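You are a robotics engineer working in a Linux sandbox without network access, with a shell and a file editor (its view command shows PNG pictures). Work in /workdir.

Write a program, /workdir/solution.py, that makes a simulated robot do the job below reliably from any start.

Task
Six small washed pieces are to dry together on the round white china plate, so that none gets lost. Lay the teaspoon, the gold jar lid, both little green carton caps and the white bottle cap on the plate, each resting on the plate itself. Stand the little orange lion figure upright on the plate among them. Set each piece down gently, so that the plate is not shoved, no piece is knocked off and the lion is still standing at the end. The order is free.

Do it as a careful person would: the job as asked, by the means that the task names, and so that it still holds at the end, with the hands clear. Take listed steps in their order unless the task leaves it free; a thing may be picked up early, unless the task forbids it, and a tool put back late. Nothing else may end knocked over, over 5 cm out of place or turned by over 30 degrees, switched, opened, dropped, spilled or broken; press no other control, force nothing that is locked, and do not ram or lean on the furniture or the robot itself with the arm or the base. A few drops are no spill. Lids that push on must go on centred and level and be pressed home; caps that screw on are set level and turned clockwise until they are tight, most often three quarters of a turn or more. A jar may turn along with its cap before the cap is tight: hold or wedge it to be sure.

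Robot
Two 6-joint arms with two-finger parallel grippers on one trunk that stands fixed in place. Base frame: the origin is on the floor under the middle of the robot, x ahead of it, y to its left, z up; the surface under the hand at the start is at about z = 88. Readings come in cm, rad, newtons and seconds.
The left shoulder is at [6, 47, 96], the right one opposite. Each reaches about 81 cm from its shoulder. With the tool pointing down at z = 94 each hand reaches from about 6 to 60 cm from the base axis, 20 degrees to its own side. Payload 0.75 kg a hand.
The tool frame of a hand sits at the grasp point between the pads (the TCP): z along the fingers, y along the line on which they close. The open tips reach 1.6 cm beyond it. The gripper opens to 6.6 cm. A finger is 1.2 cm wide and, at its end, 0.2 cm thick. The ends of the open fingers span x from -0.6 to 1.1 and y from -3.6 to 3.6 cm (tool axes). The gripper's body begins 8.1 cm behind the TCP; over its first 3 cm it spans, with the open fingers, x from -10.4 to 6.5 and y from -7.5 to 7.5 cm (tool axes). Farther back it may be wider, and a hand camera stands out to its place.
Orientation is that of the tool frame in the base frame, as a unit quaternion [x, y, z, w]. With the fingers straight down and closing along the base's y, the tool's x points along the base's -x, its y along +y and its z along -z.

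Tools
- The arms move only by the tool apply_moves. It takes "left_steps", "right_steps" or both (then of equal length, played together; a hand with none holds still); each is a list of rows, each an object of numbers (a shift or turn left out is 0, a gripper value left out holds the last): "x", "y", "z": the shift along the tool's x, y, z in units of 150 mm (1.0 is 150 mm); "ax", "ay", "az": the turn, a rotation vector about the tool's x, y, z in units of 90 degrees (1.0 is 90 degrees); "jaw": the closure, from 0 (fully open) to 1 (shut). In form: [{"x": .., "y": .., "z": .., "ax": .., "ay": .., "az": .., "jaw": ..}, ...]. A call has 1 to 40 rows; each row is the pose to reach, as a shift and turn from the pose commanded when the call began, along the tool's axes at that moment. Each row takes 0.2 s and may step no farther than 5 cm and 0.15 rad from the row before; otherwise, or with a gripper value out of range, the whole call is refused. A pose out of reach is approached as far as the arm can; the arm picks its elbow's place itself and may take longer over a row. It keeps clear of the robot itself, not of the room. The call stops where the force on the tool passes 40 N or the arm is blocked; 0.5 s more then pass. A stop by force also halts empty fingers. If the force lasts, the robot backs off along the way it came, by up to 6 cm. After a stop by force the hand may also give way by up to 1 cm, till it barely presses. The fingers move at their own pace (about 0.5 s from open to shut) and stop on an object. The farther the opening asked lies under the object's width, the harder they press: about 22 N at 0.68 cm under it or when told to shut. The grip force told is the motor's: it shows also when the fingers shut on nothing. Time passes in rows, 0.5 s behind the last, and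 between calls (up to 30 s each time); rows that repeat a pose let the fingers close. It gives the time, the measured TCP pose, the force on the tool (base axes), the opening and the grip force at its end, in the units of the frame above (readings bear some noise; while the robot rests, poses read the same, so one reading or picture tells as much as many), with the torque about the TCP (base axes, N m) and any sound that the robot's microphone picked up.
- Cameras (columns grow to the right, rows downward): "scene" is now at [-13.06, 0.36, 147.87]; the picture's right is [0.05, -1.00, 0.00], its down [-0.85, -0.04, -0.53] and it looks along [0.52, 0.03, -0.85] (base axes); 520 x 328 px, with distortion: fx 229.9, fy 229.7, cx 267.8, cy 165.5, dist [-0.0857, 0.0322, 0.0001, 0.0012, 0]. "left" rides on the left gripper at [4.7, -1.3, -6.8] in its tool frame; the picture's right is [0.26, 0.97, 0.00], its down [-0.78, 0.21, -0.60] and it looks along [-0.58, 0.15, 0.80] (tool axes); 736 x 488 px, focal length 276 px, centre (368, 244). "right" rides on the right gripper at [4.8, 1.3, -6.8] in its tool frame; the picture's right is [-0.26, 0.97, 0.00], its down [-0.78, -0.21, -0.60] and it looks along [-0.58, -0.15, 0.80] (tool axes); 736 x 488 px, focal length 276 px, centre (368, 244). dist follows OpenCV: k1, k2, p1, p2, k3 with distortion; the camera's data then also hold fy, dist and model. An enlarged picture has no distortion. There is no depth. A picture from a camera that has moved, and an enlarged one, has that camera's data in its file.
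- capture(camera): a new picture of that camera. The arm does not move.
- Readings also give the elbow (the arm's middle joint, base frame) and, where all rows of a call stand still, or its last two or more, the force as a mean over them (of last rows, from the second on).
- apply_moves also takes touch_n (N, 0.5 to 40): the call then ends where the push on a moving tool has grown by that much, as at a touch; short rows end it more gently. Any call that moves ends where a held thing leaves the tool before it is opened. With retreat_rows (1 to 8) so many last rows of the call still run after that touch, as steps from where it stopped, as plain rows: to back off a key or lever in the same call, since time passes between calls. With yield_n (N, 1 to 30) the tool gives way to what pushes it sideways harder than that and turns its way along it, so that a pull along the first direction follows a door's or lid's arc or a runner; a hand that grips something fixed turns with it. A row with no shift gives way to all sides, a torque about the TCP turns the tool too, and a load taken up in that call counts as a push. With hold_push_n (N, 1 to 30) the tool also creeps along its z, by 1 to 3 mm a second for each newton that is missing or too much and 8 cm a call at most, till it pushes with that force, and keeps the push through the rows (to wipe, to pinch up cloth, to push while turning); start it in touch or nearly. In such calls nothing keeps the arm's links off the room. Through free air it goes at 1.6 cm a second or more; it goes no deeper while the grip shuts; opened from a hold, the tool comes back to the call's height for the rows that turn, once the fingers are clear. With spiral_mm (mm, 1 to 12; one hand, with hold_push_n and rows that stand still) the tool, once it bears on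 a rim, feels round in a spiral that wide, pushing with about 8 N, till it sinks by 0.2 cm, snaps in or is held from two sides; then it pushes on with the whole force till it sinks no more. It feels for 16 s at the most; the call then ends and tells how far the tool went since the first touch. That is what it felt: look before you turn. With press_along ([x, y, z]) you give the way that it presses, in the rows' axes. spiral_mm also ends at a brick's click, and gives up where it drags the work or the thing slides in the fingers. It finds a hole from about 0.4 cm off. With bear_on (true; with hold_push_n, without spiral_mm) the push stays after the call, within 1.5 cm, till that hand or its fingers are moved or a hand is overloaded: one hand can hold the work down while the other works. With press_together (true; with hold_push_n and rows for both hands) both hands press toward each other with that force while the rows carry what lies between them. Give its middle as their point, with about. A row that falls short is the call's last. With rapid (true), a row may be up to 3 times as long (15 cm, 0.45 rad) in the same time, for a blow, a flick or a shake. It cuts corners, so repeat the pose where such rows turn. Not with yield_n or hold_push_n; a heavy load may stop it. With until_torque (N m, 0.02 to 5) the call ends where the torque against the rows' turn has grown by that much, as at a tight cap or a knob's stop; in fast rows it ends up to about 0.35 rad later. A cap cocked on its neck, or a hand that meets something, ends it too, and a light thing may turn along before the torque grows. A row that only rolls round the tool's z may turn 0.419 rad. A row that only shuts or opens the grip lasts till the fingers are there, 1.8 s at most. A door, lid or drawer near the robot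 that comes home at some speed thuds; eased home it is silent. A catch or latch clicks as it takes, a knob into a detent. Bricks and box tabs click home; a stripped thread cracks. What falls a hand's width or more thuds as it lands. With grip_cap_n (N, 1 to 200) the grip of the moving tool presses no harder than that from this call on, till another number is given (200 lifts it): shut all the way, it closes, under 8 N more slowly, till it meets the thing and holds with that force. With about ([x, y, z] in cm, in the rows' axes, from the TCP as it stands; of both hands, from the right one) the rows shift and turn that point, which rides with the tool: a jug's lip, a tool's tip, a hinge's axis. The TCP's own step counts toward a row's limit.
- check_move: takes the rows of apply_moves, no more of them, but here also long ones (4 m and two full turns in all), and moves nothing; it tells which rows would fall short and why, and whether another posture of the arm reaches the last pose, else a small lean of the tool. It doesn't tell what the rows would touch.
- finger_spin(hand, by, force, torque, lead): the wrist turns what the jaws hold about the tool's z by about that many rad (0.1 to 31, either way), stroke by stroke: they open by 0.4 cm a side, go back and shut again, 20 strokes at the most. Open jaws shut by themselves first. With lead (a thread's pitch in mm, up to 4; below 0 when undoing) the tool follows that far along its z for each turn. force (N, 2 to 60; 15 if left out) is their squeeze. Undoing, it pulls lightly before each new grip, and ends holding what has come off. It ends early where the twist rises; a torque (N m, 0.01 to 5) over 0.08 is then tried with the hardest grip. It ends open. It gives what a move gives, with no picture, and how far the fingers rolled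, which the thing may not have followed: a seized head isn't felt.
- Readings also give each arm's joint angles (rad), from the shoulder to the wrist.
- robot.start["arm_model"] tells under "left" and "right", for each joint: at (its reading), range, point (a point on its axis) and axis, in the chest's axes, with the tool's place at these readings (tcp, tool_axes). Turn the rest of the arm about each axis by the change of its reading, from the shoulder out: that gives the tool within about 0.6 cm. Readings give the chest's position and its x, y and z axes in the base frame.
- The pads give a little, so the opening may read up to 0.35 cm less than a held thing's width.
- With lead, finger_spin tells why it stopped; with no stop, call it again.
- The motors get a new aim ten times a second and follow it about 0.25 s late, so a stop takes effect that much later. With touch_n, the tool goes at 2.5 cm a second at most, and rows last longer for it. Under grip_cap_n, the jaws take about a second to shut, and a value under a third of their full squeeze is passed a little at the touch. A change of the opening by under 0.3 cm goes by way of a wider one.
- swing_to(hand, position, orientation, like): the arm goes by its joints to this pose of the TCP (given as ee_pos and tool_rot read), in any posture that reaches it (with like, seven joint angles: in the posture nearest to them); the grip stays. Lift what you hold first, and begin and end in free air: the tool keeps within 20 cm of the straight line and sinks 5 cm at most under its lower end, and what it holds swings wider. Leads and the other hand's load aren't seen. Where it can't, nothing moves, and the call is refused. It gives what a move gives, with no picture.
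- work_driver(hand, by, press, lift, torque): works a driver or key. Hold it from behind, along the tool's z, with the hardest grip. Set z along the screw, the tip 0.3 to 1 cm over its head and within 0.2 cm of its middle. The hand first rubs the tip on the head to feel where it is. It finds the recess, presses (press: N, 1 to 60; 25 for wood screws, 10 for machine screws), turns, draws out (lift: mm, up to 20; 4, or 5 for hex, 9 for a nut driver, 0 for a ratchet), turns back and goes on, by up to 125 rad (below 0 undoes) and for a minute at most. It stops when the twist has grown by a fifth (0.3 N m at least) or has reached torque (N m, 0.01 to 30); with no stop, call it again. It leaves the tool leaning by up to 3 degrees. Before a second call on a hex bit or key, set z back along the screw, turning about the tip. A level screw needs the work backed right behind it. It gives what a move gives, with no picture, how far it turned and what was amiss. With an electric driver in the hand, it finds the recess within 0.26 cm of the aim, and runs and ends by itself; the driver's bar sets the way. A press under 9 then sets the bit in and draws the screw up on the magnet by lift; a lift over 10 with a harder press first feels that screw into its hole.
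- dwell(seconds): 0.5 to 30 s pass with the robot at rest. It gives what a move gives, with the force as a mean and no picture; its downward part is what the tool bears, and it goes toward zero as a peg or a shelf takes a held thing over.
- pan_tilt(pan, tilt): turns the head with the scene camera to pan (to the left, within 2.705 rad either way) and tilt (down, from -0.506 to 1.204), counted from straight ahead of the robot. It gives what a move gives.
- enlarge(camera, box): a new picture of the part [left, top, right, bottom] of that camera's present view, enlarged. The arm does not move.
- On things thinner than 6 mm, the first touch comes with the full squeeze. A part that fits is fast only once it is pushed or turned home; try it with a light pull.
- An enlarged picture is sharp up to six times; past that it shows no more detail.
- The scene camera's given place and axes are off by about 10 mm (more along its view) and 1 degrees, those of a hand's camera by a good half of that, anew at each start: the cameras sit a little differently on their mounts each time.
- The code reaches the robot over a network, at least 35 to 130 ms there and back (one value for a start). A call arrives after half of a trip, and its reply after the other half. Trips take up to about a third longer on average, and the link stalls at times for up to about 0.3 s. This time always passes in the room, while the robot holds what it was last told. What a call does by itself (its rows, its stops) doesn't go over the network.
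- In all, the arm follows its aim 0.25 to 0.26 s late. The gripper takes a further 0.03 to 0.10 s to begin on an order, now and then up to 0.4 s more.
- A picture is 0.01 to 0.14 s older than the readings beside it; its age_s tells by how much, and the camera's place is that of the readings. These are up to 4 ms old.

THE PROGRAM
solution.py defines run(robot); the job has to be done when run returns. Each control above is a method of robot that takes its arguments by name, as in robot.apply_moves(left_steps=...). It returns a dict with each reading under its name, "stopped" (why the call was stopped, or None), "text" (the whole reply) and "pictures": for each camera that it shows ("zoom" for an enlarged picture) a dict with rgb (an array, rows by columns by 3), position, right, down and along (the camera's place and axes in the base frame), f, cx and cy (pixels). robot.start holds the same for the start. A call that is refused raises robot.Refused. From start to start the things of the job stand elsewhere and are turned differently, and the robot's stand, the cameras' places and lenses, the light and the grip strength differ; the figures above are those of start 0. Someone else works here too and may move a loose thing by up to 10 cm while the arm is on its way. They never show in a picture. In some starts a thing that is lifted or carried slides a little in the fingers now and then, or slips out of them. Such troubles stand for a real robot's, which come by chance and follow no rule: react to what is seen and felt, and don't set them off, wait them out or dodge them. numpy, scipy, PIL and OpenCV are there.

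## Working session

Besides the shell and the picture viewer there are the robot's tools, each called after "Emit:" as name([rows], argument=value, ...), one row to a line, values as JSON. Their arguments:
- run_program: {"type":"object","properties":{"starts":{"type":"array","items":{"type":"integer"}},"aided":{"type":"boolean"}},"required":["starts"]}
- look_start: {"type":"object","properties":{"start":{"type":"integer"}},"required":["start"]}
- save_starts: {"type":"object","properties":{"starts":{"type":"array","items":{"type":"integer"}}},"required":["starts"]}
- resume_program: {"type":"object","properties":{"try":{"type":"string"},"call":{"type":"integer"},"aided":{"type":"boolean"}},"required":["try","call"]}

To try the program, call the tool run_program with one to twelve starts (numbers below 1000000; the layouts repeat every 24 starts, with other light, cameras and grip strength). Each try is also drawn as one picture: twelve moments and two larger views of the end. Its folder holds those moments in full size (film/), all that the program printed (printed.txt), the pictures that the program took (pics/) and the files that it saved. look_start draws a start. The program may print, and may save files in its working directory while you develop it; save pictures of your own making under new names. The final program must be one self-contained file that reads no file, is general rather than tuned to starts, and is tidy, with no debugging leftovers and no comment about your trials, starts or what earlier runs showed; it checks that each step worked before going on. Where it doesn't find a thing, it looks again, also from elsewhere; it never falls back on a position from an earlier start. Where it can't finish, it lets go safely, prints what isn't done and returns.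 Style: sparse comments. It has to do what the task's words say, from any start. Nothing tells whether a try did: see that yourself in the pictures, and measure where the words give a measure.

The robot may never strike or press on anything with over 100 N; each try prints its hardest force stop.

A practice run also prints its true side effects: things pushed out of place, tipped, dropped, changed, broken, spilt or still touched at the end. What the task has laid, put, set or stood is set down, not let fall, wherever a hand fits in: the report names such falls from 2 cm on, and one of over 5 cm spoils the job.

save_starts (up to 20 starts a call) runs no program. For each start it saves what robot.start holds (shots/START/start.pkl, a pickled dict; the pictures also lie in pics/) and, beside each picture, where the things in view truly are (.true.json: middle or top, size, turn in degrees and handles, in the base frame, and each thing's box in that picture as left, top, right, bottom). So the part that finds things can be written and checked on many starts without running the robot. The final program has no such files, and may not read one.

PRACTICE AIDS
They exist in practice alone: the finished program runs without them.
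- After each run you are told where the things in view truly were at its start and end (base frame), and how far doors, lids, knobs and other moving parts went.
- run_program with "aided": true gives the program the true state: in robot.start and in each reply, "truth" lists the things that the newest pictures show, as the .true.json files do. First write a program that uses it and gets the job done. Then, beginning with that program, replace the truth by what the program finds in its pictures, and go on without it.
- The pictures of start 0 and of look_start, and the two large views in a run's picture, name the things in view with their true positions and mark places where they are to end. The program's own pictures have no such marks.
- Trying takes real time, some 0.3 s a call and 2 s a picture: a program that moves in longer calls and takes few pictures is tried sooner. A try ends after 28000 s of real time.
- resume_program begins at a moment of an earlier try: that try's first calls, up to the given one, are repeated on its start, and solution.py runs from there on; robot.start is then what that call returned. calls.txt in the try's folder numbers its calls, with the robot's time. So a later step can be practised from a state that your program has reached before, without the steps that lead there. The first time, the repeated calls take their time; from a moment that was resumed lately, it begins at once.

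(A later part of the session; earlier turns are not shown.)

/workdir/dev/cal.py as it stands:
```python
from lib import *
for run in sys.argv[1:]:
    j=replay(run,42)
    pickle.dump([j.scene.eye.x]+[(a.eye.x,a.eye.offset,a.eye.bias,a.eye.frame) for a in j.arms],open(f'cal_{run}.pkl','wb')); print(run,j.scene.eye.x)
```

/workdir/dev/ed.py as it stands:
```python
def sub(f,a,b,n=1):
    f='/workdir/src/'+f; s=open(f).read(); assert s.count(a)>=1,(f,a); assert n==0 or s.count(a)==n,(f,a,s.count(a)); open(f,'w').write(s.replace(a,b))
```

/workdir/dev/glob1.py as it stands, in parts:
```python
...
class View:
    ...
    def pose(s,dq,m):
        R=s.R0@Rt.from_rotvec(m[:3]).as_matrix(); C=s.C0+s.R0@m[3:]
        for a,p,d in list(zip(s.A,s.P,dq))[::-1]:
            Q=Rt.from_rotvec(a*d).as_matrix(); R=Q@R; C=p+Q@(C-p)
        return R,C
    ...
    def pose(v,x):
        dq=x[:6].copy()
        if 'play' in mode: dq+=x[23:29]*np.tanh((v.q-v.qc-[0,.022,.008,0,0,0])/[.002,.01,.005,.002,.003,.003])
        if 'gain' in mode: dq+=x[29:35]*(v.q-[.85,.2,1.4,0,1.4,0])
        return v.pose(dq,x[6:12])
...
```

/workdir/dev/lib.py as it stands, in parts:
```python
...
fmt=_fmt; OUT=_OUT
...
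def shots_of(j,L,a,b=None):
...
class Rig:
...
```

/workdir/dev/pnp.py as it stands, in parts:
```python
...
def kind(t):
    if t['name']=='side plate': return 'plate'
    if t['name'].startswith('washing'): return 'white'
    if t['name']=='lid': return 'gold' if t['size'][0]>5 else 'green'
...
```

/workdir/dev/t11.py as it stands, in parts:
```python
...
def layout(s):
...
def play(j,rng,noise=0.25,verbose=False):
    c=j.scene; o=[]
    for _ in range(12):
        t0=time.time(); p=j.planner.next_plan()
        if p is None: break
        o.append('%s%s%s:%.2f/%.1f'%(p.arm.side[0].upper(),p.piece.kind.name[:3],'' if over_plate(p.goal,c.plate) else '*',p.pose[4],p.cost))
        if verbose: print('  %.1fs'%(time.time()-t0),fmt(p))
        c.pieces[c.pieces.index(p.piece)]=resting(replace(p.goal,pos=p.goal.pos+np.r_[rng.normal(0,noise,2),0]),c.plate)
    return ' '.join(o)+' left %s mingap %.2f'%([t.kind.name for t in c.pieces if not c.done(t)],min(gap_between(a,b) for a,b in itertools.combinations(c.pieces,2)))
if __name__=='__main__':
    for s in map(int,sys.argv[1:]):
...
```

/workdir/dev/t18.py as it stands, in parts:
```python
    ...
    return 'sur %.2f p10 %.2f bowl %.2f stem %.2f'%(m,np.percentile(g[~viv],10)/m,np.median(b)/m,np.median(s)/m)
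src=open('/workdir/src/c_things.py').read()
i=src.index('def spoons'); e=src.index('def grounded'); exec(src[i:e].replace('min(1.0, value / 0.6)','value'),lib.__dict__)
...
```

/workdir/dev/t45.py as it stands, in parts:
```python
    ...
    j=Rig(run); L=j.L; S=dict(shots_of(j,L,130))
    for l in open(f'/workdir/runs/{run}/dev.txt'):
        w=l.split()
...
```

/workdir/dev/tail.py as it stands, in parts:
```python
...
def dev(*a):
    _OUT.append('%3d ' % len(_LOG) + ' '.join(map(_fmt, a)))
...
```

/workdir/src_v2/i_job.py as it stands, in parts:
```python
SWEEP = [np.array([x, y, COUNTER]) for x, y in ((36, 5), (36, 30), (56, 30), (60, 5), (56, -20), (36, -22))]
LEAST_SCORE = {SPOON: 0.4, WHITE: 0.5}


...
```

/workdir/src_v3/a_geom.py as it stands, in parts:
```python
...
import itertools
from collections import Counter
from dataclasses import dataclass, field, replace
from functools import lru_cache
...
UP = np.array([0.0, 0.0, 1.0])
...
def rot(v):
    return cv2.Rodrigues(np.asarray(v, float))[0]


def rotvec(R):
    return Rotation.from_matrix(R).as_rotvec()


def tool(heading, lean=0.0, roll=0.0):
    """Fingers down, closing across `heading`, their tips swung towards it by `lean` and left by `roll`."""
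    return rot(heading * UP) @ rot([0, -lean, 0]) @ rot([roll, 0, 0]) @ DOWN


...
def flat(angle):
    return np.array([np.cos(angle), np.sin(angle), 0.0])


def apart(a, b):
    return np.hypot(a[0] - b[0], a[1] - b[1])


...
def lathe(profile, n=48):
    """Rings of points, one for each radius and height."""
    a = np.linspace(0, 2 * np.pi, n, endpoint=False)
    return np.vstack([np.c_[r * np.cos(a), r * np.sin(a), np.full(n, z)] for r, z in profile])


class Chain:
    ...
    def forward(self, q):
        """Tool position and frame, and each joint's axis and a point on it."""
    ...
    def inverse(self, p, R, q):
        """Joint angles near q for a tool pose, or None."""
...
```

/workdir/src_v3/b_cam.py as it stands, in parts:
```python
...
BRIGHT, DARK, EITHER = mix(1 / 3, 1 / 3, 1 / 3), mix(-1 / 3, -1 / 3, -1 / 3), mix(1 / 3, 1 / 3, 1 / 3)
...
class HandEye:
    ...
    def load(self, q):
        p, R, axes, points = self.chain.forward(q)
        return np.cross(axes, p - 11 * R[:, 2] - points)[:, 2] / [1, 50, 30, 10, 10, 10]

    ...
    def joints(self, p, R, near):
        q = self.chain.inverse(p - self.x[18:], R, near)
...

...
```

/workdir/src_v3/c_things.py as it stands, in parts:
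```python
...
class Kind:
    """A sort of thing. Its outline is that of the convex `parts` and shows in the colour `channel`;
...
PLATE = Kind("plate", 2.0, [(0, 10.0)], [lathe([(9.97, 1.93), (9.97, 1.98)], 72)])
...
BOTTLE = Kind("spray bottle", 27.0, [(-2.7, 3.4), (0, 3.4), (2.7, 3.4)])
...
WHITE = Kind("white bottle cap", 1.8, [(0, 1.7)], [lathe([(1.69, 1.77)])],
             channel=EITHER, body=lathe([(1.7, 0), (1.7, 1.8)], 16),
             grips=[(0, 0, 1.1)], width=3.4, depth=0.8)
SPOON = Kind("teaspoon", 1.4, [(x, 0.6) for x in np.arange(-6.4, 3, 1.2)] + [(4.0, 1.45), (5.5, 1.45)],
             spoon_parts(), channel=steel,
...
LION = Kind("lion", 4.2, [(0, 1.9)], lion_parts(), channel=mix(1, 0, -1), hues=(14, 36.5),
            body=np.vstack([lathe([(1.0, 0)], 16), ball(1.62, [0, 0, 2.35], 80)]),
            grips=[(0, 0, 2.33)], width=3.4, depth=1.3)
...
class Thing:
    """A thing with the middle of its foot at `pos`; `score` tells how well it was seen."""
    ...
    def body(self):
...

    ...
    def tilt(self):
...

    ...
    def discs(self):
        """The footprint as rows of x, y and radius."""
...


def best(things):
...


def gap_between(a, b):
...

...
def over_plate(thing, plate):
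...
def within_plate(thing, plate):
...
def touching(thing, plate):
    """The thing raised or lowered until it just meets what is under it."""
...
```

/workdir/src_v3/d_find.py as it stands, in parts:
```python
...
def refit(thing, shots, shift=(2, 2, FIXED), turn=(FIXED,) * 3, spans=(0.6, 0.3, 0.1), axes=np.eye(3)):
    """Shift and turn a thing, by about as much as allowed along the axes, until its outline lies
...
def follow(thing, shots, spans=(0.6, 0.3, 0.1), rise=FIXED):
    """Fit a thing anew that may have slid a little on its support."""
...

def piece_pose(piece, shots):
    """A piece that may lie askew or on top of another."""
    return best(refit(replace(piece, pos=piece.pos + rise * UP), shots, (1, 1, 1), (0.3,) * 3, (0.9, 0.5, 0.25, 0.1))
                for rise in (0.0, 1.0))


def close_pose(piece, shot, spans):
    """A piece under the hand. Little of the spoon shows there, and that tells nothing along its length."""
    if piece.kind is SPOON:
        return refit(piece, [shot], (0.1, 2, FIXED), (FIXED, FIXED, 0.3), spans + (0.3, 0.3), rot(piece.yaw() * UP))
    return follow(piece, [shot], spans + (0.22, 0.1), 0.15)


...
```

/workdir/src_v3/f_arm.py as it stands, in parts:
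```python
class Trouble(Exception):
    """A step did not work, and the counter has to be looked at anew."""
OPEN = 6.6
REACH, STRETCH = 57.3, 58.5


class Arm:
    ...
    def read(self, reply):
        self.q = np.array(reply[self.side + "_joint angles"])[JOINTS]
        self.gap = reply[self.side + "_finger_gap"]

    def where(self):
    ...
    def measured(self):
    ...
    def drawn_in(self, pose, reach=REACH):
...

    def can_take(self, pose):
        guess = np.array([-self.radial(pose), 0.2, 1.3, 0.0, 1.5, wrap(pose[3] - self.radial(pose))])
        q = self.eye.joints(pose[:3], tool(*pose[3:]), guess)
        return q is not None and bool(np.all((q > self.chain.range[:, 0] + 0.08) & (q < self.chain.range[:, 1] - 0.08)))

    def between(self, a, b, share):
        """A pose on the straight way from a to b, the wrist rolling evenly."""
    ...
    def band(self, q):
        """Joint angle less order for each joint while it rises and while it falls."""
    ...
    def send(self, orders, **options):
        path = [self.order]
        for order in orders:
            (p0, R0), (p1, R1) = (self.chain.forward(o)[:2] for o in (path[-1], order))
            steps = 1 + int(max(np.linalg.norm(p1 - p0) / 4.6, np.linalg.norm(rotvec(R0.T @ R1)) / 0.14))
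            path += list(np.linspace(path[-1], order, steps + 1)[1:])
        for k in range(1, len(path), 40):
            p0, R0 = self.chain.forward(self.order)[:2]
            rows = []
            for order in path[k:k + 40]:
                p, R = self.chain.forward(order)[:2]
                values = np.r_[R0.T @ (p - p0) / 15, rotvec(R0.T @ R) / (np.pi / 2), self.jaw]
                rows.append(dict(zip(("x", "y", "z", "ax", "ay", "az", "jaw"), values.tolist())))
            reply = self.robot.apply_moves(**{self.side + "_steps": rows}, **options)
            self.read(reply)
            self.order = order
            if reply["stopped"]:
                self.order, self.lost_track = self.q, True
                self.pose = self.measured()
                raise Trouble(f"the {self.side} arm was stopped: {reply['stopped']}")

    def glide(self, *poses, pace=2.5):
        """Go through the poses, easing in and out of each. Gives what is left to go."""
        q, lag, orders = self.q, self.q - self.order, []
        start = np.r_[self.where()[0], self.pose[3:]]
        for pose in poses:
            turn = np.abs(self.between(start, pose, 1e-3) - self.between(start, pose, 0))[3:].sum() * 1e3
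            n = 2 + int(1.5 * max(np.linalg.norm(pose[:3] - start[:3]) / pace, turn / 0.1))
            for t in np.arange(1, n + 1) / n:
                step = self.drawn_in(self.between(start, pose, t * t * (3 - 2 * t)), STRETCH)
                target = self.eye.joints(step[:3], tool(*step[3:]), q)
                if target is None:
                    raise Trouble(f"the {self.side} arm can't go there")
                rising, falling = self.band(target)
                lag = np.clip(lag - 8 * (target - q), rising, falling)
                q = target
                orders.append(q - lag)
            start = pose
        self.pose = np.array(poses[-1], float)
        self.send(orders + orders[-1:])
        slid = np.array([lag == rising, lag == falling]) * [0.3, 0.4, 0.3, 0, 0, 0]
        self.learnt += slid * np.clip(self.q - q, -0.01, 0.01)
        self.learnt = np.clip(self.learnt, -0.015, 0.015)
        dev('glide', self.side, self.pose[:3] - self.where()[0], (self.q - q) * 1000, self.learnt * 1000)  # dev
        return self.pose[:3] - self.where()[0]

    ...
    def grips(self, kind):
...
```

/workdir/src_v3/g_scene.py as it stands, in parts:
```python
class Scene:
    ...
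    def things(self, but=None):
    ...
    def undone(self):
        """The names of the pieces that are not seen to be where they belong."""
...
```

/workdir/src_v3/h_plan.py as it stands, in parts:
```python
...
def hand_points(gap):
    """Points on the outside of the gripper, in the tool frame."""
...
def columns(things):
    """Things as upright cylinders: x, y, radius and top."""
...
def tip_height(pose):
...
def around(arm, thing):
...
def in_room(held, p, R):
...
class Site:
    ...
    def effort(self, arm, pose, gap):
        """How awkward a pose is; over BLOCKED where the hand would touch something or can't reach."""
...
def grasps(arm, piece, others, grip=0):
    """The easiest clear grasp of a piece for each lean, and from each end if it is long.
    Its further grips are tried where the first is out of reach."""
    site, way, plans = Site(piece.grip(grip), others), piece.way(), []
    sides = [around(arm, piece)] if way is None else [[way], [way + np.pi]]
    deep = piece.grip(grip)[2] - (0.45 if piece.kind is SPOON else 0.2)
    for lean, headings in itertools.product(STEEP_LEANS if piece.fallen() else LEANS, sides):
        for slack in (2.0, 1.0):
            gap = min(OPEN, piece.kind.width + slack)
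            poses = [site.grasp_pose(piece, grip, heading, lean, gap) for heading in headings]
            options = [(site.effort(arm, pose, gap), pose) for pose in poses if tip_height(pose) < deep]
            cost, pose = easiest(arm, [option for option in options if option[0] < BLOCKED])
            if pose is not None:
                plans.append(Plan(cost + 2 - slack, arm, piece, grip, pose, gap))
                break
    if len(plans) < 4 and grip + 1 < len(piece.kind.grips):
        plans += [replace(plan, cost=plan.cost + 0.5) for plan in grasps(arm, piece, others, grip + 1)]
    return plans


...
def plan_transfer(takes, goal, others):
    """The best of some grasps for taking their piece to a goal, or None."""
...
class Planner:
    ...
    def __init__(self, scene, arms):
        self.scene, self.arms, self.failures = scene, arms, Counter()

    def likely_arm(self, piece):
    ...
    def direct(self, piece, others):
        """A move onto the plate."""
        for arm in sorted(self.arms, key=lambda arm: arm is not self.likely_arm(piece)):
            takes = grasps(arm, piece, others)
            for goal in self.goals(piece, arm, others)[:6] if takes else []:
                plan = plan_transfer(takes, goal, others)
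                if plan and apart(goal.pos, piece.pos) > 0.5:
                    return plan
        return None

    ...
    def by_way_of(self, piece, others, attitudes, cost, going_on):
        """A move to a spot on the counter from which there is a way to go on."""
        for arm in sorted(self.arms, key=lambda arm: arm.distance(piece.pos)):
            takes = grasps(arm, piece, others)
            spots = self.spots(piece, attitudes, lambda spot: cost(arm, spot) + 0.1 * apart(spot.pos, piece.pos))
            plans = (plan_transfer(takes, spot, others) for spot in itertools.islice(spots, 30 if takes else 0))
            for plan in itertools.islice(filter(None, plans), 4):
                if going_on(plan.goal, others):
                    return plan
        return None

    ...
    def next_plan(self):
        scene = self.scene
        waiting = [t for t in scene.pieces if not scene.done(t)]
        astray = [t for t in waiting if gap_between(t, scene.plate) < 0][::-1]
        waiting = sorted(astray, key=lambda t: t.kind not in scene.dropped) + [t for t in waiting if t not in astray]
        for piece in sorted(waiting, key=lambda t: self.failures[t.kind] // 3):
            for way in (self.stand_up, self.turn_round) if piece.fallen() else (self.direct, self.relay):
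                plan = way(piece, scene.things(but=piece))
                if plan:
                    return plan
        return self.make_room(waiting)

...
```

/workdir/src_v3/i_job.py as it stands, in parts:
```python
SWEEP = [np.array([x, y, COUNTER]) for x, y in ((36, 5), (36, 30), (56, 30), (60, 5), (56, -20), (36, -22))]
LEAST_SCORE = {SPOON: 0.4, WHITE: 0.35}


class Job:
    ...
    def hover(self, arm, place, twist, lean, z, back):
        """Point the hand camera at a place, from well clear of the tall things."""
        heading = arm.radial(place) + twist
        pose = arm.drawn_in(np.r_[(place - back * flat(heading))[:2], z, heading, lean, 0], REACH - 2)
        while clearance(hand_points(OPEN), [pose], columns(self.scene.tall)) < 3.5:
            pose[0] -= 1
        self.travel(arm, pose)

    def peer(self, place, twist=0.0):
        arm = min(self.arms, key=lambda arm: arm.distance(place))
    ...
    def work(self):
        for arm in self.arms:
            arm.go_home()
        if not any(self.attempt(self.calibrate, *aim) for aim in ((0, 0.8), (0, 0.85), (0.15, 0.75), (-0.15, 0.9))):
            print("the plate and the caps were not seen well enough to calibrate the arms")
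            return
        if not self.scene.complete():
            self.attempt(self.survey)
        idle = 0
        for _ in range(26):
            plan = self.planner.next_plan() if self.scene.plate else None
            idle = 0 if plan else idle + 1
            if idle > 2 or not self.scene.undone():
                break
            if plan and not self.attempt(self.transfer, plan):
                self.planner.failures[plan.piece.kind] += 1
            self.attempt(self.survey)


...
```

View /tmp/a.png

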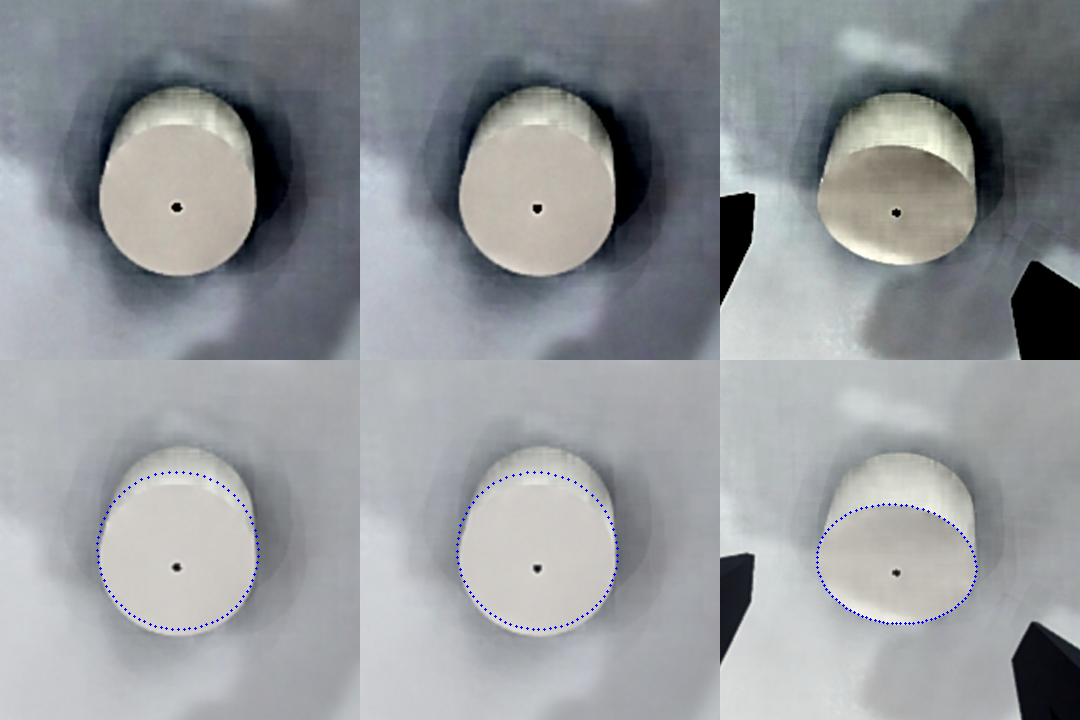

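```bash
cd /workdir/dev; export OMP_NUM_THREADS=1 OPENBLAS_NUM_THREADS=1; for r in 013_start8 013_start14 013_start17 013_start20 013_start23; do python cal.py $r >/dev/null & if (( $(jobs -r | wc -l) >= 2 )); then wait -n; fi; done; wait; cat > t57.py <<'E'
from lib import *
import re
SIDE=replace(WHITE,parts=[lathe([(1.69,0.05),(1.69,1.77)])],channel=BRIGHT)
rng=np.random.default_rng(0); neg={k:[] for k in 'abc'}
for f in sorted(glob.glob('cal_01*.pkl')):
    run=f[4:-4]; j=Rig(run)
    ls=[l for l in open(f'/workdir/runs/{run}/dev.txt') if ' sight <white' in l]
    calls=[int(l.split()[0]) for l in ls]; S=dict(shots_of(j,j.L,calls[0]-1,calls[-1]))
    P=[np.array(re.findall(r'<white (\S+)',l)[k].split(','),float) for l,k in ((ls[0],0),(ls[-1],1))]
    o=[]
    for i in calls:
        s=S[i]; t=Thing(WHITE,np.r_[P[0][:2],88.])
        F=dict(a=lambda t: follow(t,[s],(0.9,0.5,0.22,0.1),0.15),b=lambda t: follow(t,[s],(0.3,0.22,0.1),0.15),c=lambda t: follow(replace(t,kind=SIDE),[s],(0.9,0.5,0.22,0.1),0.15))
        o.append(' '.join('%.2f/%.2f'%(r.score,apart(r.pos,P[1])) for r in (g(t) for g in F.values())))
        for k in range(12):
            u=replace(t,pos=t.pos+flat(rng.uniform(0,7))*rng.uniform(2.5,7))
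            for n,g in F.items():
                r=g(u)
                if apart(r.pos,u.pos)<1.5: neg[n].append(r.score)
    print(run,' | '.join(o))
for n,v in neg.items(): print(n,np.percentile(v,[50,90,97,100]))
E
python t57.py
```

```text
011_start0 0.67/0.15 0.68/0.13 1.00/0.14 | 0.89/0.06 0.89/0.06 0.94/0.11
011_start11 0.57/0.11 0.68/0.06 1.00/0.04 | 0.40/0.25 0.90/0.03 0.98/0.06
011_start22 0.37/0.22 0.72/0.07 0.99/0.06 | 0.87/0.03 0.87/0.03 0.85/0.08
011_start9 0.87/0.04 0.87/0.04 0.96/0.04 | 0.86/0.03 0.88/0.03 0.95/0.01
012_start10 0.96/11.95 0.96/11.95 0.91/11.94 | 0.76/11.98 0.76/11.98 0.55/12.00 | 0.00/12.02 0.00/12.02 0.00/12.02 | 0.00/12.02 0.00/12.02 0.00/12.02
012_start11 0.35/0.18 0.74/0.01 0.97/0.01 | 0.68/0.04 0.81/0.01 0.99/0.02 | 0.88/0.01 0.88/0.01 0.96/0.02
012_start2 0.67/0.04 0.70/0.03 1.00/0.04 | 0.89/0.00 0.89/0.00 0.95/0.05
012_start3 0.82/0.04 0.82/0.04 0.96/0.02 | 0.75/0.04 0.89/0.01 0.98/0.03
012_start8 0.65/0.12 0.73/0.03 0.99/0.05 | 0.90/0.01 0.90/0.01 0.87/0.05
012_start9 0.85/0.04 0.85/0.04 0.93/0.03 | 0.87/0.00 0.88/0.00 0.95/0.01
013_start14 0.90/0.02 0.88/0.02 0.90/0.02 | 0.67/0.01 0.65/0.01 0.72/0.04
013_start17 0.98/0.06 0.98/0.06 0.82/0.10 | 0.81/0.00 0.81/0.00 0.69/0.06
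013_start20 0.83/0.03 0.85/0.03 0.94/0.02 | 0.66/0.15 0.88/0.01 1.00/0.02
013_start23 0.89/0.03 0.89/0.03 0.86/0.02 | 0.80/0.01 0.78/0.00 0.94/0.01
013_start5 0.33/0.20 0.79/0.02 1.00/0.01 | 0.41/0.18 0.74/0.01 0.97/0.01 | 0.90/0.00 0.90/0.00 0.96/0.03
013_start8 0.71/0.03 0.82/0.01 0.98/0.03 | 0.92/0.01 0.92/0.01 0.91/0.04
a [0.06 0.14 0.22 0.37]
b [0.   0.11 0.18 0.3 ]
c [0.   0.12 0.18 0.29]
```

```bash
cd /workdir/dev; export OMP_NUM_THREADS=1 OPENBLAS_NUM_THREADS=1; cat > t55.py <<'E'
from lib import *
import collections
C=collections.Counter()
for f in glob.glob('/workdir/runs/0*/log.pkl'):
    st,L=pickle.load(open(f,'rb'))
    for n,k,d in L:
        for key in d:
            if len(key)>22 and 'allow a turn' not in key: C[f.split('/')[-2],key[:70]]+=1
print(C)
E
python t55.py
cat > /tmp/e3.py <<'E'
import sys; sys.path.insert(0,'/workdir/dev')
from ed import sub
sub('c_things.py','''SPOON = Kind("teaspoon"''','''WHITE_FROM_NEAR = replace(WHITE, parts=[lathe([(1.69, 0.05), (1.69, 1.77)])], channel=BRIGHT)
SPOON = Kind("teaspoon"''')
sub('d_find.py','''def piece_pose(piece, shots):
    """A piece that may lie askew or on top of another."""
    return best(refit(replace(piece, pos=piece.pos + rise * UP), shots, (1, 1, 1), (0.3,) * 3, (0.9, 0.5, 0.25, 0.1))
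                for rise in (0.0, 1.0))
''','''def guises(piece):
    """The outlines by which a hand camera may know a piece."""
    return [piece] + [replace(piece, kind=WHITE_FROM_NEAR)] * (piece.kind is WHITE)


def piece_pose(piece, shots):
    """A piece that may lie askew or on top of another."""
    seen = best(refit(replace(guise, pos=guise.pos + rise * UP), shots, (1, 1, 1), (0.3,) * 3, (0.9, 0.5, 0.25, 0.1))
                for rise in (0.0, 1.0) for guise in guises(piece))
    return replace(seen, kind=piece.kind)
''')
sub('d_find.py','''    return follow(piece, [shot], spans + (0.22, 0.1), 0.15)
''','''    seen = best(follow(guise, [shot], spans + (0.22, 0.1), 0.15) for guise in guises(piece))
    return replace(seen, kind=piece.kind)
''')
sub('i_job.py','LEAST_SCORE = {SPOON: 0.4, WHITE: 0.35}\n','LEAST_SCORE = {SPOON: 0.4, WHITE: 0.5}\n')
sub('f_arm.py','REACH, STRETCH = 57.3, 58.5\n','REACH, STRETCH = 57.3, 58.5\nWRIST_BEND = 0.27\n')
sub('f_arm.py','''    def can_take(self, pose):
''','''    def can_take(self, pose):
        """Whether a pose keeps off the joints' limits and off a straight wrist, which can't be steered."""
''')
sub('f_arm.py','''        return q is not None and bool(np.all((q > self.chain.range[:, 0] + 0.08) & (q < self.chain.range[:, 1] - 0.08)))
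''','''        low, high = self.chain.range.T
        return q is not None and q[4] > WRIST_BEND and np.all((q > low + 0.08) & (q < high - 0.08))
''')
sub('f_arm.py','''                if target is None:
                    raise''','''                if target is None or target[4] < min(WRIST_BEND / 2, q[4] - 0.01):
                    raise''')
sub('f_arm.py','''            reply = self.robot.apply_moves(**{self.side + "_steps": rows}, **options)
            self.read(reply)
            self.order = order
            if reply["stopped"]:
                self.order, self.lost_track = self.q, True
                self.pose = self.measured()
                raise Trouble(f"the {self.side} arm was stopped: {reply['stopped']}")
''','''            try:
                reply = self.robot.apply_moves(**{self.side + "_steps": rows}, **options)
            except self.robot.Refused as refusal:
                self.pose = self.measured()
                raise Trouble(f"a move of the {self.side} arm was refused: {refusal}")
            self.read(reply)
            self.order = order
            if reply["stopped"] or "out of reach" in reply["text"]:
                self.order, self.pose, self.lost_track = self.q, self.measured(), True
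                raise Trouble(f"the {self.side} arm fell short: {reply['stopped'] or 'out of reach'}")
''')
sub('i_job.py','''            pose[0] -= 1
''','''            pose[0] -= 1
        while pose[4] > 0 and not arm.can_take(pose):
            pose[4] -= 0.05
''')
sub('h_plan.py','''        self.scene, self.arms, self.failures = scene, arms, Counter()
''','''        self.scene, self.arms, self.failed = scene, arms, []

    def takes(self, arm, piece, others):
        """The grasps of a piece; one that has failed costs more each time."""
        here = [plan.pose[4] for plan in self.failed if plan.arm is arm and apart(plan.piece.pos, piece.pos) < 1.5]
        return [replace(take, cost=take.cost + 5 ** here.count(take.pose[4]) - 1) for take in grasps(arm, piece, others)]
''')
sub('h_plan.py','takes = grasps(arm, piece, others)','takes = self.takes(arm, piece, others)',2)
sub('h_plan.py','key=lambda t: self.failures[t.kind] // 3)','key=lambda t: sum(plan.piece.kind is t.kind for plan in self.failed) // 3)')
sub('i_job.py','self.planner.failures[plan.piece.kind] += 1','self.planner.failed.append(plan)')
sub('a_geom.py','from collections import Counter\n','')
E
python /tmp/e3.py
cat > sim.py <<'E'
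from t11 import *
class Kin:
    class Refused(Exception): pass
    def __init__(s,start):
        s.start=start; s.cmd={}; s.q={}; s.gap={'left':6.6,'right':6.6}; s.width=0; s.q5=9; s.room=9; s.notes=[]; s.calls=0
    def reply(s,text=''):
        d=dict(stopped=None,text=text)
        for a in s.job.arms:
            if a.side in s.q: q=np.insert(s.q[a.side]+np.mean(a.band(s.q[a.side]),0)-a.learnt.mean(0),2,0)
            else: q=s.start[a.side+'_joint angles']
            d[a.side+'_joint angles']=q; d[a.side+'_finger_gap']=s.gap[a.side]
        return d
    def arm(s,h): return s.job.arms[h=='right']
    def swing_to(s,hand,position,orientation):
        a=s.arm(hand); s.cmd[hand]=np.array(position),Rotation.from_quat(orientation).as_matrix()
        s.q[hand]=a.chain.inverse(*s.cmd[hand],np.array([0.3*a.sign,-0.5,1.8,0,1.8,0])); return s.reply()
    def apply_moves(s,left_steps=None,right_steps=None,**o):
        h='left' if left_steps else 'right'; a=s.arm(h); p0,R0=pl,Rl=s.cmd[h]; s.calls+=1; P=[]
        for r in left_steps or right_steps:
            p,R=p0+R0@np.array([r['x'],r['y'],r['z']])*15,R0@rot(np.array([r['ax'],r['ay'],r['az']])*np.pi/2)
            if np.linalg.norm(p-pl)>5 or np.linalg.norm(rotvec(Rl.T@R))>0.15: raise s.Refused('long row')
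            P.append((p,R)); pl,Rl=p,R
        s.gap[h]=max(6.6*(1-r['jaw']),s.width if r['jaw']>0.99 else 0)
        obs=columns(t for t in s.job.scene.things() if t.kind is not PLATE and t is not s.target)
        for p,R in P:
            q=a.chain.inverse(p,R,s.q[h])
            if q is None or np.any(q<a.chain.range[:,0]) or np.any(q>a.chain.range[:,1]):
                s.notes.append('limit %s'%q); return s.reply('out of reach')
            s.q[h]=q; s.cmd[h]=p,R; s.q5=min(s.q5,q[4])
            p,R=a.chain.forward(q+np.mean(a.band(q),0))[:2]
            X=p+hand_points(round(s.gap[h],1))@R.T
            if a.held: X=np.vstack([X,in_room(a.held,p,R).body()])
            if len(obs)>1:
                c=np.maximum(np.hypot(X[:,:1]-obs[:,0],X[:,1:2]-obs[:,1])-obs[:,2],X[:,2:]-obs[:,3]).min()
                s.room=min(s.room,c)
        return s.reply()
class Sim(Job):
    def sight(s,arm,piece,spans): return replace(piece)
    def see_load(s,arm): pass
    def survey(s): pass
    def calibrate(s,*a): return True
    def transfer(s,p):
        s.log.append('%s%s%s:%.2f'%(p.arm.side[0].upper(),p.piece.kind.name[:3],'' if over_plate(p.goal,s.scene.plate) else '*',p.pose[4])); s.robot.width=p.piece.kind.width; s.robot.target=p.piece
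        try: return Job.transfer(s,p)
        except Trouble as t: s.log.append('!%s'%t); raise
        finally: s.robot.target=None
    def let_go(s,arm):
        t=in_room(arm.held,*arm.where())
        if t.kind is LION and not t.fallen() and t.tilt()>0.1: s.log.append('(%.0f)'%np.degrees(t.tilt()))
        Job.let_go(s,arm); s.robot.target=s.scene.pieces[-1]
def make(n):
    j0=layout(n); r=Kin(j0.robot.start); j=Sim(r); r.job=j; r.target=None; j.log=[]
    c=j.scene=j.planner.scene=j0.scene
    off=[t for t in c.tall if t.kind is BOTTLE][0].pos[1]+17; j.off=off
    c.bare=lambda th: all(gap_between(th,t)>3 for t in c.things()) and (th.discs()[:,0]-th.discs()[:,2]).min()>27 and (th.discs()[:,1]-th.discs()[:,2]).min()>-33+off
    c.follow_plate=lambda shots: np.zeros(3); c.zoom_on=lambda *a: None
    for a in j.arms: a.look=lambda: None
    return j
def free(j,t,but):
    d=t.discs(); return all(gap_between(t,u)>0.3 for u in j.scene.things(but=but)) and (d[:,0]-d[:,2]).min()>25 and (d[:,0]+d[:,2]).max()<71 and d[:,1].min()>-35+j.off
def fallen(rng,at,plate):
    R=rot(rng.uniform(0,7)*UP)@rot([0,np.radians(rng.choice([74,104])),0])@rot(rng.uniform(0,7)*UP)
    return touching(Thing(LION,np.r_[at[:2],90]-R@LION.grips[0],R,1.0),plate)
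def scenario(mode,k):
    rng=np.random.default_rng(k); j=make(k%24); c=j.scene
    if mode in('fall','fallplate'):
        lion=c.pieces.pop(); play(j,rng); c.pieces.append(lion)
        while True:
            t=fallen(rng,(lion.pos+flat(rng.uniform(0,7))*rng.uniform(2,11)) if mode=='fall' else c.plate.pos+np.r_[rng.uniform(-6,6,2),0],c.plate)
            if free(j,t,lion) if mode=='fall' else within_plate(t,c.plate) and all(gap_between(t,u)>-0.3 for u in c.pieces[:-1]): break
        c.pieces[-1]=t; what=fmt(t)
    elif mode=='move':
        while True:
            u=rng.choice([c.plate]+c.pieces); t=replace(u,pos=u.pos+flat(rng.uniform(0,7))*rng.uniform(4,10))
            if free(j,t,u): break
        u.pos=t.pos; what=fmt(u)
    else: what=''
    return j,what
if __name__=='__main__':
    import io,contextlib
    for k in range(int(sys.argv[2]),int(sys.argv[3])):
        j,what=scenario(sys.argv[1],k); t0=time.time()
        with contextlib.redirect_stdout(io.StringIO()): j.work()
        u=j.scene.undone(); r=j.robot
        if u or '-q' not in sys.argv or r.room<0 or r.notes or any(x[0]=='!' for x in j.log):
            print(k,what,' '.join(j.log)[:230],'UNDONE %s'%u if u else '','q5 %.2f room %.2f'%(r.q5,r.room),r.notes[:1] or '','%.0fs'%(time.time()-t0),flush=True)
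E
timeout 500 python sim.py fall 0 24 > /tmp/o1 2>&1 & timeout 500 python sim.py plain 0 24 -q > /tmp/o2 2>&1; wait; cat /tmp/o1 /tmp/o2
```

```text
0 <lion 56.93,3.33,90.18 yaw-112 tilt104 s1.00> Llio*:0.88 !the left arm can't go there Llio*:0.50 Llio*:-0.75 !the left arm fell short: out of reach Llio*:-0.75 !the left arm fell short: out of reach Llio*:-0.75 !the left arm fell short: out of reach Llio*:0.00 Llio*:0.88 (10)  q5 0.24 room 0.29 ['limit [ 0.8   0.69  0.94 -0.01  2.22 -0.01]'] 5s
1 <lion 63.85,3.75,88.97 yaw-128 tilt74 s1.00> Llio*:0.88 Llio:0.72  q5 0.32 room 0.12  1s
2 <lion 57.10,11.15,90.17 yaw-149 tilt104 s1.00> Llio*:0.88 (12) Llio*:0.00 Rlio:0.15  q5 0.57 room -0.41 ['limit [ 0.7   0.69  0.96 -0.    2.2  -0.  ]'] 4s
3 <lion 47.32,42.82,90.18 yaw76 tilt104 s1.00> Llio*:0.00 Llio*:0.88 !the left arm can't go there Llio*:0.88 !the left arm can't go there Llio*:0.88 !the left arm can't go there Llio*:0.00 Llio*:0.88 (10) Llio:0.50  q5 0.19 room 0.14  7s
4 <lion 66.41,21.82,88.97 yaw-119 tilt74 s1.00>  UNDONE ['lion'] q5 9.00 room 9.00  1s
5 <lion 52.23,19.92,88.96 yaw175 tilt74 s1.00> Llio*:0.72 Llio:0.40  q5 0.49 room 0.00  2s
6 <lion 51.17,16.36,88.97 yaw-32 tilt74 s1.00> Llio*:-0.45 Llio*:0.50 Rlio:0.65 !the left arm fell short: out of reach Rlio:0.72 !the left arm fell short: out of reach Rlio:0.65 !the left arm fell short: out of reach Rlio:0.72 !the left arm fell short: out of reach Rlio:0.65 !  q5 0.36 room 0.02 ['limit [0.91 0.71 0.92 0.   2.22 0.  ]'] 7s
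7 <lion 36.72,23.93,90.17 yaw43 tilt104 s1.00> Llio*:0.88 (10) Llio*:0.00 Rlio:0.72  q5 0.68 room -0.46  4s
8 <lion 47.94,34.75,90.16 yaw53 tilt104 s1.00> Llio*:0.30 Llio*:-0.75 !the left arm fell short: out of reach Llio*:-0.75 !the left arm fell short: out of reach Llio*:-0.75 !the left arm fell short: out of reach Llio*:0.00 Llio*:0.88 (10) Llio:0.65  q5 0.24 room 0.29 ['limit [ 0.55  0.68  0.98 -0.04  2.2  -0.05]'] 5s
9 <lion 32.56,33.96,88.97 yaw70 tilt74 s1.00> Llio*:-0.75 Llio:0.30  q5 0.37 room 0.10  1s
10 <lion 57.34,21.81,90.14 yaw117 tilt104 s1.00> Llio*:-0.45 Llio*:-0.75 !the left arm fell short: out of reach Llio*:-0.75 !the left arm fell short: out of reach Llio*:-0.75 !the left arm fell short: out of reach Llio*:0.00 Llio*:0.88 (11) Lwhi:0.58 Llio:0.58  q5 0.18 room -0.33 ['limit [0.69 0.69 0.95 0.01 2.21 0.01]'] 8s
11 <lion 43.80,31.29,88.96 yaw-35 tilt74 s1.00> Llio*:-0.75 Llio:0.58  q5 0.31 room -0.17  2s
12 <lion 43.21,25.60,90.16 yaw86 tilt104 s1.00> Llio*:-0.75 (10) Llio:0.72  q5 0.32 room -0.17  2s
13 <lion 29.69,17.73,90.15 yaw-78 tilt104 s1.00> Llio*:-0.75 (10) Llio:0.58  q5 0.31 room -0.31  1s
14 <lion 53.27,25.08,90.17 yaw-44 tilt104 s1.00> Llio*:0.00 Llio*:0.88 !the left arm can't go there Llio*:0.88 !the left arm can't go there Llio*:0.88 !the left arm can't go there UNDONE ['lion'] q5 0.17 room 0.27  7s
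15 <lion 37.05,17.92,90.17 yaw68 tilt104 s1.00> Llio*:-0.75 (10) Lwhi:0.00 Llio:0.00  q5 0.35 room 0.08  6s
16 <lion 60.90,17.74,88.96 yaw-67 tilt74 s1.00> Llio*:-0.75 Llio*:0.50 Llio:0.00  q5 0.39 room -0.30  2s
17 <lion 54.59,4.50,90.16 yaw173 tilt104 s1.00>  UNDONE ['lion'] q5 9.00 room 9.00  0s
18 <lion 52.40,21.24,90.17 yaw127 tilt104 s1.00> Llio*:0.30 Llio*:-0.75 !the left arm fell short: out of reach Llio*:-0.75 !the left arm fell short: out of reach Llio*:-0.75 !the left arm fell short: out of reach Llio*:0.00 Llio*:0.88 (10) Llio:0.50  q5 0.19 room -0.42 ['limit [ 0.44  0.68  0.95 -0.02  2.21 -0.03]'] 4s
19 <lion 44.05,26.75,88.96 yaw79 tilt74 s1.00> Llio*:0.88 Llio:0.50  q5 0.23 room -0.28  1s
20 <lion 53.95,21.15,90.17 yaw-117 tilt104 s1.00> Llio*:0.88 (12) Rwhi:0.15 Llio:0.15  q5 0.57 room 0.10  4s
21 <lion 59.40,10.92,88.96 yaw131 tilt74 s1.00>  UNDONE ['lion'] q5 9.00 room 9.00  0s
22 <lion 56.93,25.15,90.17 yaw-78 tilt104 s1.00> Llio*:0.88 (11) Llio:0.72  q5 0.32 room -0.20  1s
23 <lion 54.78,18.83,88.97 yaw125 tilt74 s1.00> Llio*:0.50 Llio*:-0.60 Llio:0.65  q5 0.33 room 0.04  2s
5  Rgol:0.15 Rtea:0.30 Lgre:0.50 Rgre:0.40 Lwhi:0.30 Llio:0.30  q5 0.42 room -0.17  8s
6  Rgol:0.58 Rtea*:0.00 Lgre:0.30 Rgre:0.15 Lwhi:0.40 Llio:0.40 UNDONE ['teaspoon'] q5 0.41 room 0.19  21s
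10  Rgol:0.50 Ltea:0.72 Lgre:0.58 Rgre:0.58 Lwhi:0.30 Llio:0.58  q5 0.34 room -0.02  5s
17  Rgol:0.40 Rtea:0.30 Lgre:0.65 Rgre:0.15 Rwhi:0.50 Llio:0.72  q5 0.37 room -0.03  6sTraceback (most recent call last):
  File "/workdir/dev/t55.py", line 5, in <module>
    st,L=pickle.load(open(f,'rb'))
    ^^^^
ValueError: too many values to unpack (expected 2)
```

```bash
cd /workdir/dev; export OMP_NUM_THREADS=1 OPENBLAS_NUM_THREADS=1; sed -i 's#runs/0\*/log#runs/0[01][0-39]*/log#' t55.py; sed -i "s#st,L=pickle.load(open(f,'rb'))#x=pickle.load(open(f,'rb'))\n    if len(x)!=2: continue\n    st,L=x#" t55.py; python t55.py 2>&1 | tail -1 | cut -c1-600
cat > /tmp/e3.py <<'E'
import sys; sys.path.insert(0,'/workdir/dev')
from ed import sub
sub('f_arm.py','WRIST_BEND = 0.27\n','WRIST_BEND = 0.22, 2.14\n')
sub('f_arm.py','''        low, high = self.chain.range.T
        return q is not None and q[4] > WRIST_BEND and np.all((q > low + 0.08) & (q < high - 0.08))
''','''        low, high = self.chain.range.T
        return q is not None and q[4] > WRIST_BEND[0] + 0.06 and np.all((q > low + 0.08) & (q < high - 0.08))

    def nearest(self, pose, q):
        """A pose, drawn in and leaning less if it has to be, and its joint angles near q."""
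        for share in np.linspace(1, 0, 41):
            step = self.drawn_in(pose * [1, 1, 1, 1, share, 1], STRETCH)
            target = self.eye.joints(step[:3], tool(*step[3:]), q)
            if target is not None and WRIST_BEND[0] < target[4] < WRIST_BEND[1]:
                return step, target
        raise Trouble(f"the {self.side} arm can't go there")
''')
sub('f_arm.py','''                step = self.drawn_in(self.between(start, pose, t * t * (3 - 2 * t)), STRETCH)
                target = self.eye.joints(step[:3], tool(*step[3:]), q)
                if target is None or target[4] < min(WRIST_BEND / 2, q[4] - 0.01):
                    raise Trouble(f"the {self.side} arm can't go there")
''','''                step, target = self.nearest(self.between(start, pose, t * t * (3 - 2 * t)), q)
''')
sub('f_arm.py','self.pose = np.array(poses[-1], float)','self.pose = step')
sub('i_job.py','''        while pose[4] > 0 and not arm.can_take(pose):
            pose[4] -= 0.05
''','')
sub('h_plan.py','''    sides = [around(arm, piece)] if way is None else [[way], [way + np.pi]]
''','''    skews = np.array([0, -0.3, 0.3, -0.6, 0.6] if piece.fallen() else [0.0])
    sides = [around(arm, piece)] if way is None else [way + skews, way + np.pi + skews]
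''')
sub('h_plan.py','''            options = [(site.effort(arm, pose, gap), pose) for pose in poses if tip_height(pose) < deep]
''','''            options = [(site.effort(arm, pose, gap) + (0 if way is None else 20 * abs(np.sin(pose[3] - way))), pose)
                       for pose in poses if tip_height(pose) < deep]
''')
sub('h_plan.py','''            plans = (plan_transfer(takes, spot, others) for spot in itertools.islice(spots, 30 if takes else 0))
            for plan in itertools.islice(filter(None, plans), 4):
''','''            plans = (plan_transfer(takes, spot, others) for spot in itertools.islice(spots, 150 if takes else 0))
            for plan in itertools.islice(filter(None, plans), 20):
''')
E
python /tmp/e3.py; python - <<'E'
s=open('/workdir/dev/sim.py').read()
s=s.replace("s.room=min(s.room,c)","if c<s.room:\n                    s.room=c; D=np.maximum(np.hypot(X[:,:1]-obs[:,0],X[:,1:2]-obs[:,1])-obs[:,2],X[:,2:]-obs[:,3]); i,k=np.unravel_index(D.argmin(),D.shape); import traceback; s.where=([f.name for f in traceback.extract_stack()[-5:-3]],np.round((X[i]-p)@R,1).tolist(),np.round(obs[k,2:],1).tolist())")
s=s.replace("r.notes[:1] or '',","r.notes[:1] or '',r.where if r.room<0 else '',")
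open('/workdir/dev/sim.py','w').write(s)
E
timeout 550 python sim.py fall 0 24 -q > /tmp/o1 2>&1 & timeout 550 python sim.py plain 0 24 -q > /tmp/o2 2>&1; wait; cat /tmp/o1 /tmp/o2
```

```text
Counter({('013_start20', '1.30 times; it has an f, cx and cy of its own'): 28, ('013_start20', '2.88 times; it has an f, cx and cy of its own'): 26, ('013_start20', '2.94 times; it has an f, cx and cy of its own'): 26, ('013_start20', '2.84 times; it has an f, cx and cy of its own'): 26, ('012_start11', '1.14 times; it has an f, cx and cy of its own'): 13, ('012_start11', '2.52 times; it has an f, cx and cy of its own'): 13, ('009_start7', '2.99 times; it has an f, cx and cy of its own'): 12, ('011_start11', '1.14 times; it has an f, cx and cy of its own'): 11, ('011_start11', '2.52 times; it 
0 <lion 56.93,3.33,90.18 yaw-112 tilt104 s1.00> Llio*:0.72 Llio*:0.88 (8) Llio:0.40  q5 0.35 room -0.29  (['attempt', 'park'], [0.9, -2.1, 1.0], [2.3, 91.1]) 3s
2 <lion 57.10,11.15,90.17 yaw-149 tilt104 s1.00> Llio*:0.88 (12) Llio*:0.00 Rlio:0.15  q5 0.57 room -0.40  (['attempt', 'park'], [0.1, 2.1, 0.4], [1.9, 93.1]) 3s
4 <lion 66.41,21.82,88.97 yaw-119 tilt74 s1.00>  UNDONE ['lion'] q5 9.00 room 9.00   1s
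7 <lion 36.72,23.93,90.17 yaw43 tilt104 s1.00> Llio*:0.88 (10) Llio*:0.00 Rlio:0.72  q5 0.68 room -0.46  (['attempt', 'park'], [0.9, 2.1, 1.0], [1.9, 93.1]) 4s
10 <lion 57.34,21.81,90.14 yaw117 tilt104 s1.00> Llio*:0.88 (8) Lwhi:0.58 Llio:0.58  q5 0.31 room -0.13  (['attempt', 'park'], [-0.6, 2.1, 1.0], [1.9, 92.3]) 16s
11 <lion 43.80,31.29,88.96 yaw-35 tilt74 s1.00> Llio*:-0.75 Llio:0.58  q5 0.31 room -0.17  (['let_go', 'let_go'], [1.1, 2.9, 0.4], [1.4, 90.1]) 2s
12 <lion 43.21,25.60,90.16 yaw86 tilt104 s1.00> Llio*:-0.75 (10) Llio:0.72  q5 0.32 room -0.17  (['let_go', 'let_go'], [1.1, -2.9, 0.4], [1.4, 90.1]) 2s
13 <lion 29.69,17.73,90.15 yaw-78 tilt104 s1.00> Llio*:-0.75 (10) Llio:0.58  q5 0.31 room -0.31  (['let_go', 'let_go'], [1.3, 3.2, -0.4], [1.7, 90.5]) 2s
14 <lion 53.27,25.08,90.17 yaw-44 tilt104 s1.00> Llio*:0.88 (8) Llio:0.30  q5 0.73 room -0.05  (['attempt', 'park'], [0.1, -2.1, 1.6], [1.9, 93.1]) 2s
16 <lion 60.90,17.74,88.96 yaw-67 tilt74 s1.00> Llio*:-0.75 Llio*:0.50 Llio:0.00  q5 0.39 room -0.30  (['attempt', 'park'], [-0.6, 2.1, 1.0], [2.3, 90.9]) 2s
17 <lion 54.59,4.50,90.16 yaw173 tilt104 s1.00>  UNDONE ['lion'] q5 9.00 room 9.00   1s
18 <lion 52.40,21.24,90.17 yaw127 tilt104 s1.00> Llio*:0.30 Llio*:-0.75 (10) Llio:0.50  q5 0.31 room -0.44  (['attempt', 'park'], [0.9, -2.1, 1.0], [1.9, 93.1]) 2s
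19 <lion 44.05,26.75,88.96 yaw79 tilt74 s1.00> Llio*:0.88 Llio:0.50  q5 0.23 room -0.28  (['attempt', 'park'], [0.7, 2.1, 1.6], [1.9, 93.1]) 1s
21 <lion 59.40,10.92,88.96 yaw131 tilt74 s1.00> Llio*:0.72 (13) Llio:0.00  q5 0.87 room -0.85  (['attempt', 'park'], [-0.5, -2.1, 1.6], [1.9, 92.3]) 3s
22 <lion 56.93,25.15,90.17 yaw-78 tilt104 s1.00> Llio*:0.88 (11) Llio:0.72  q5 0.32 room -0.19  (['attempt', 'park'], [0.9, -2.1, 1.0], [1.9, 93.0]) 3s
5  Rgol:0.15 Rtea:0.30 Lgre:0.50 Rgre:0.40 Lwhi:0.30 Llio:0.30  q5 0.42 room -0.17  (['let_go', 'let_go'], [1.3, 3.2, -0.4], [1.7, 91.0]) 10s
6  Rgol:0.58 Rtea*:0.00 Lgre:0.30 Rgre:0.15 Lwhi:0.40 Llio:0.40 Rtea*:0.00 Ltea:0.72  q5 0.41 room -0.54  (['bring', 'carry'], [0.9, -0.8, 1.0], [1.9, 92.9]) 19s
10  Rgol:0.50 Ltea:0.72 Lgre:0.58 Rgre:0.58 Lwhi:0.30 Llio:0.58  q5 0.34 room -0.02  (['let_go', 'let_go'], [1.3, 3.2, -0.4], [0.6, 90.3]) 7s
17  Rgol:0.40 Rtea:0.30 Lgre:0.65 Rgre:0.15 Rwhi:0.50 Llio:0.72  q5 0.37 room -0.03  (['let_go', 'let_go'], [1.3, -3.2, -0.4], [1.4, 90.3]) 7s
```

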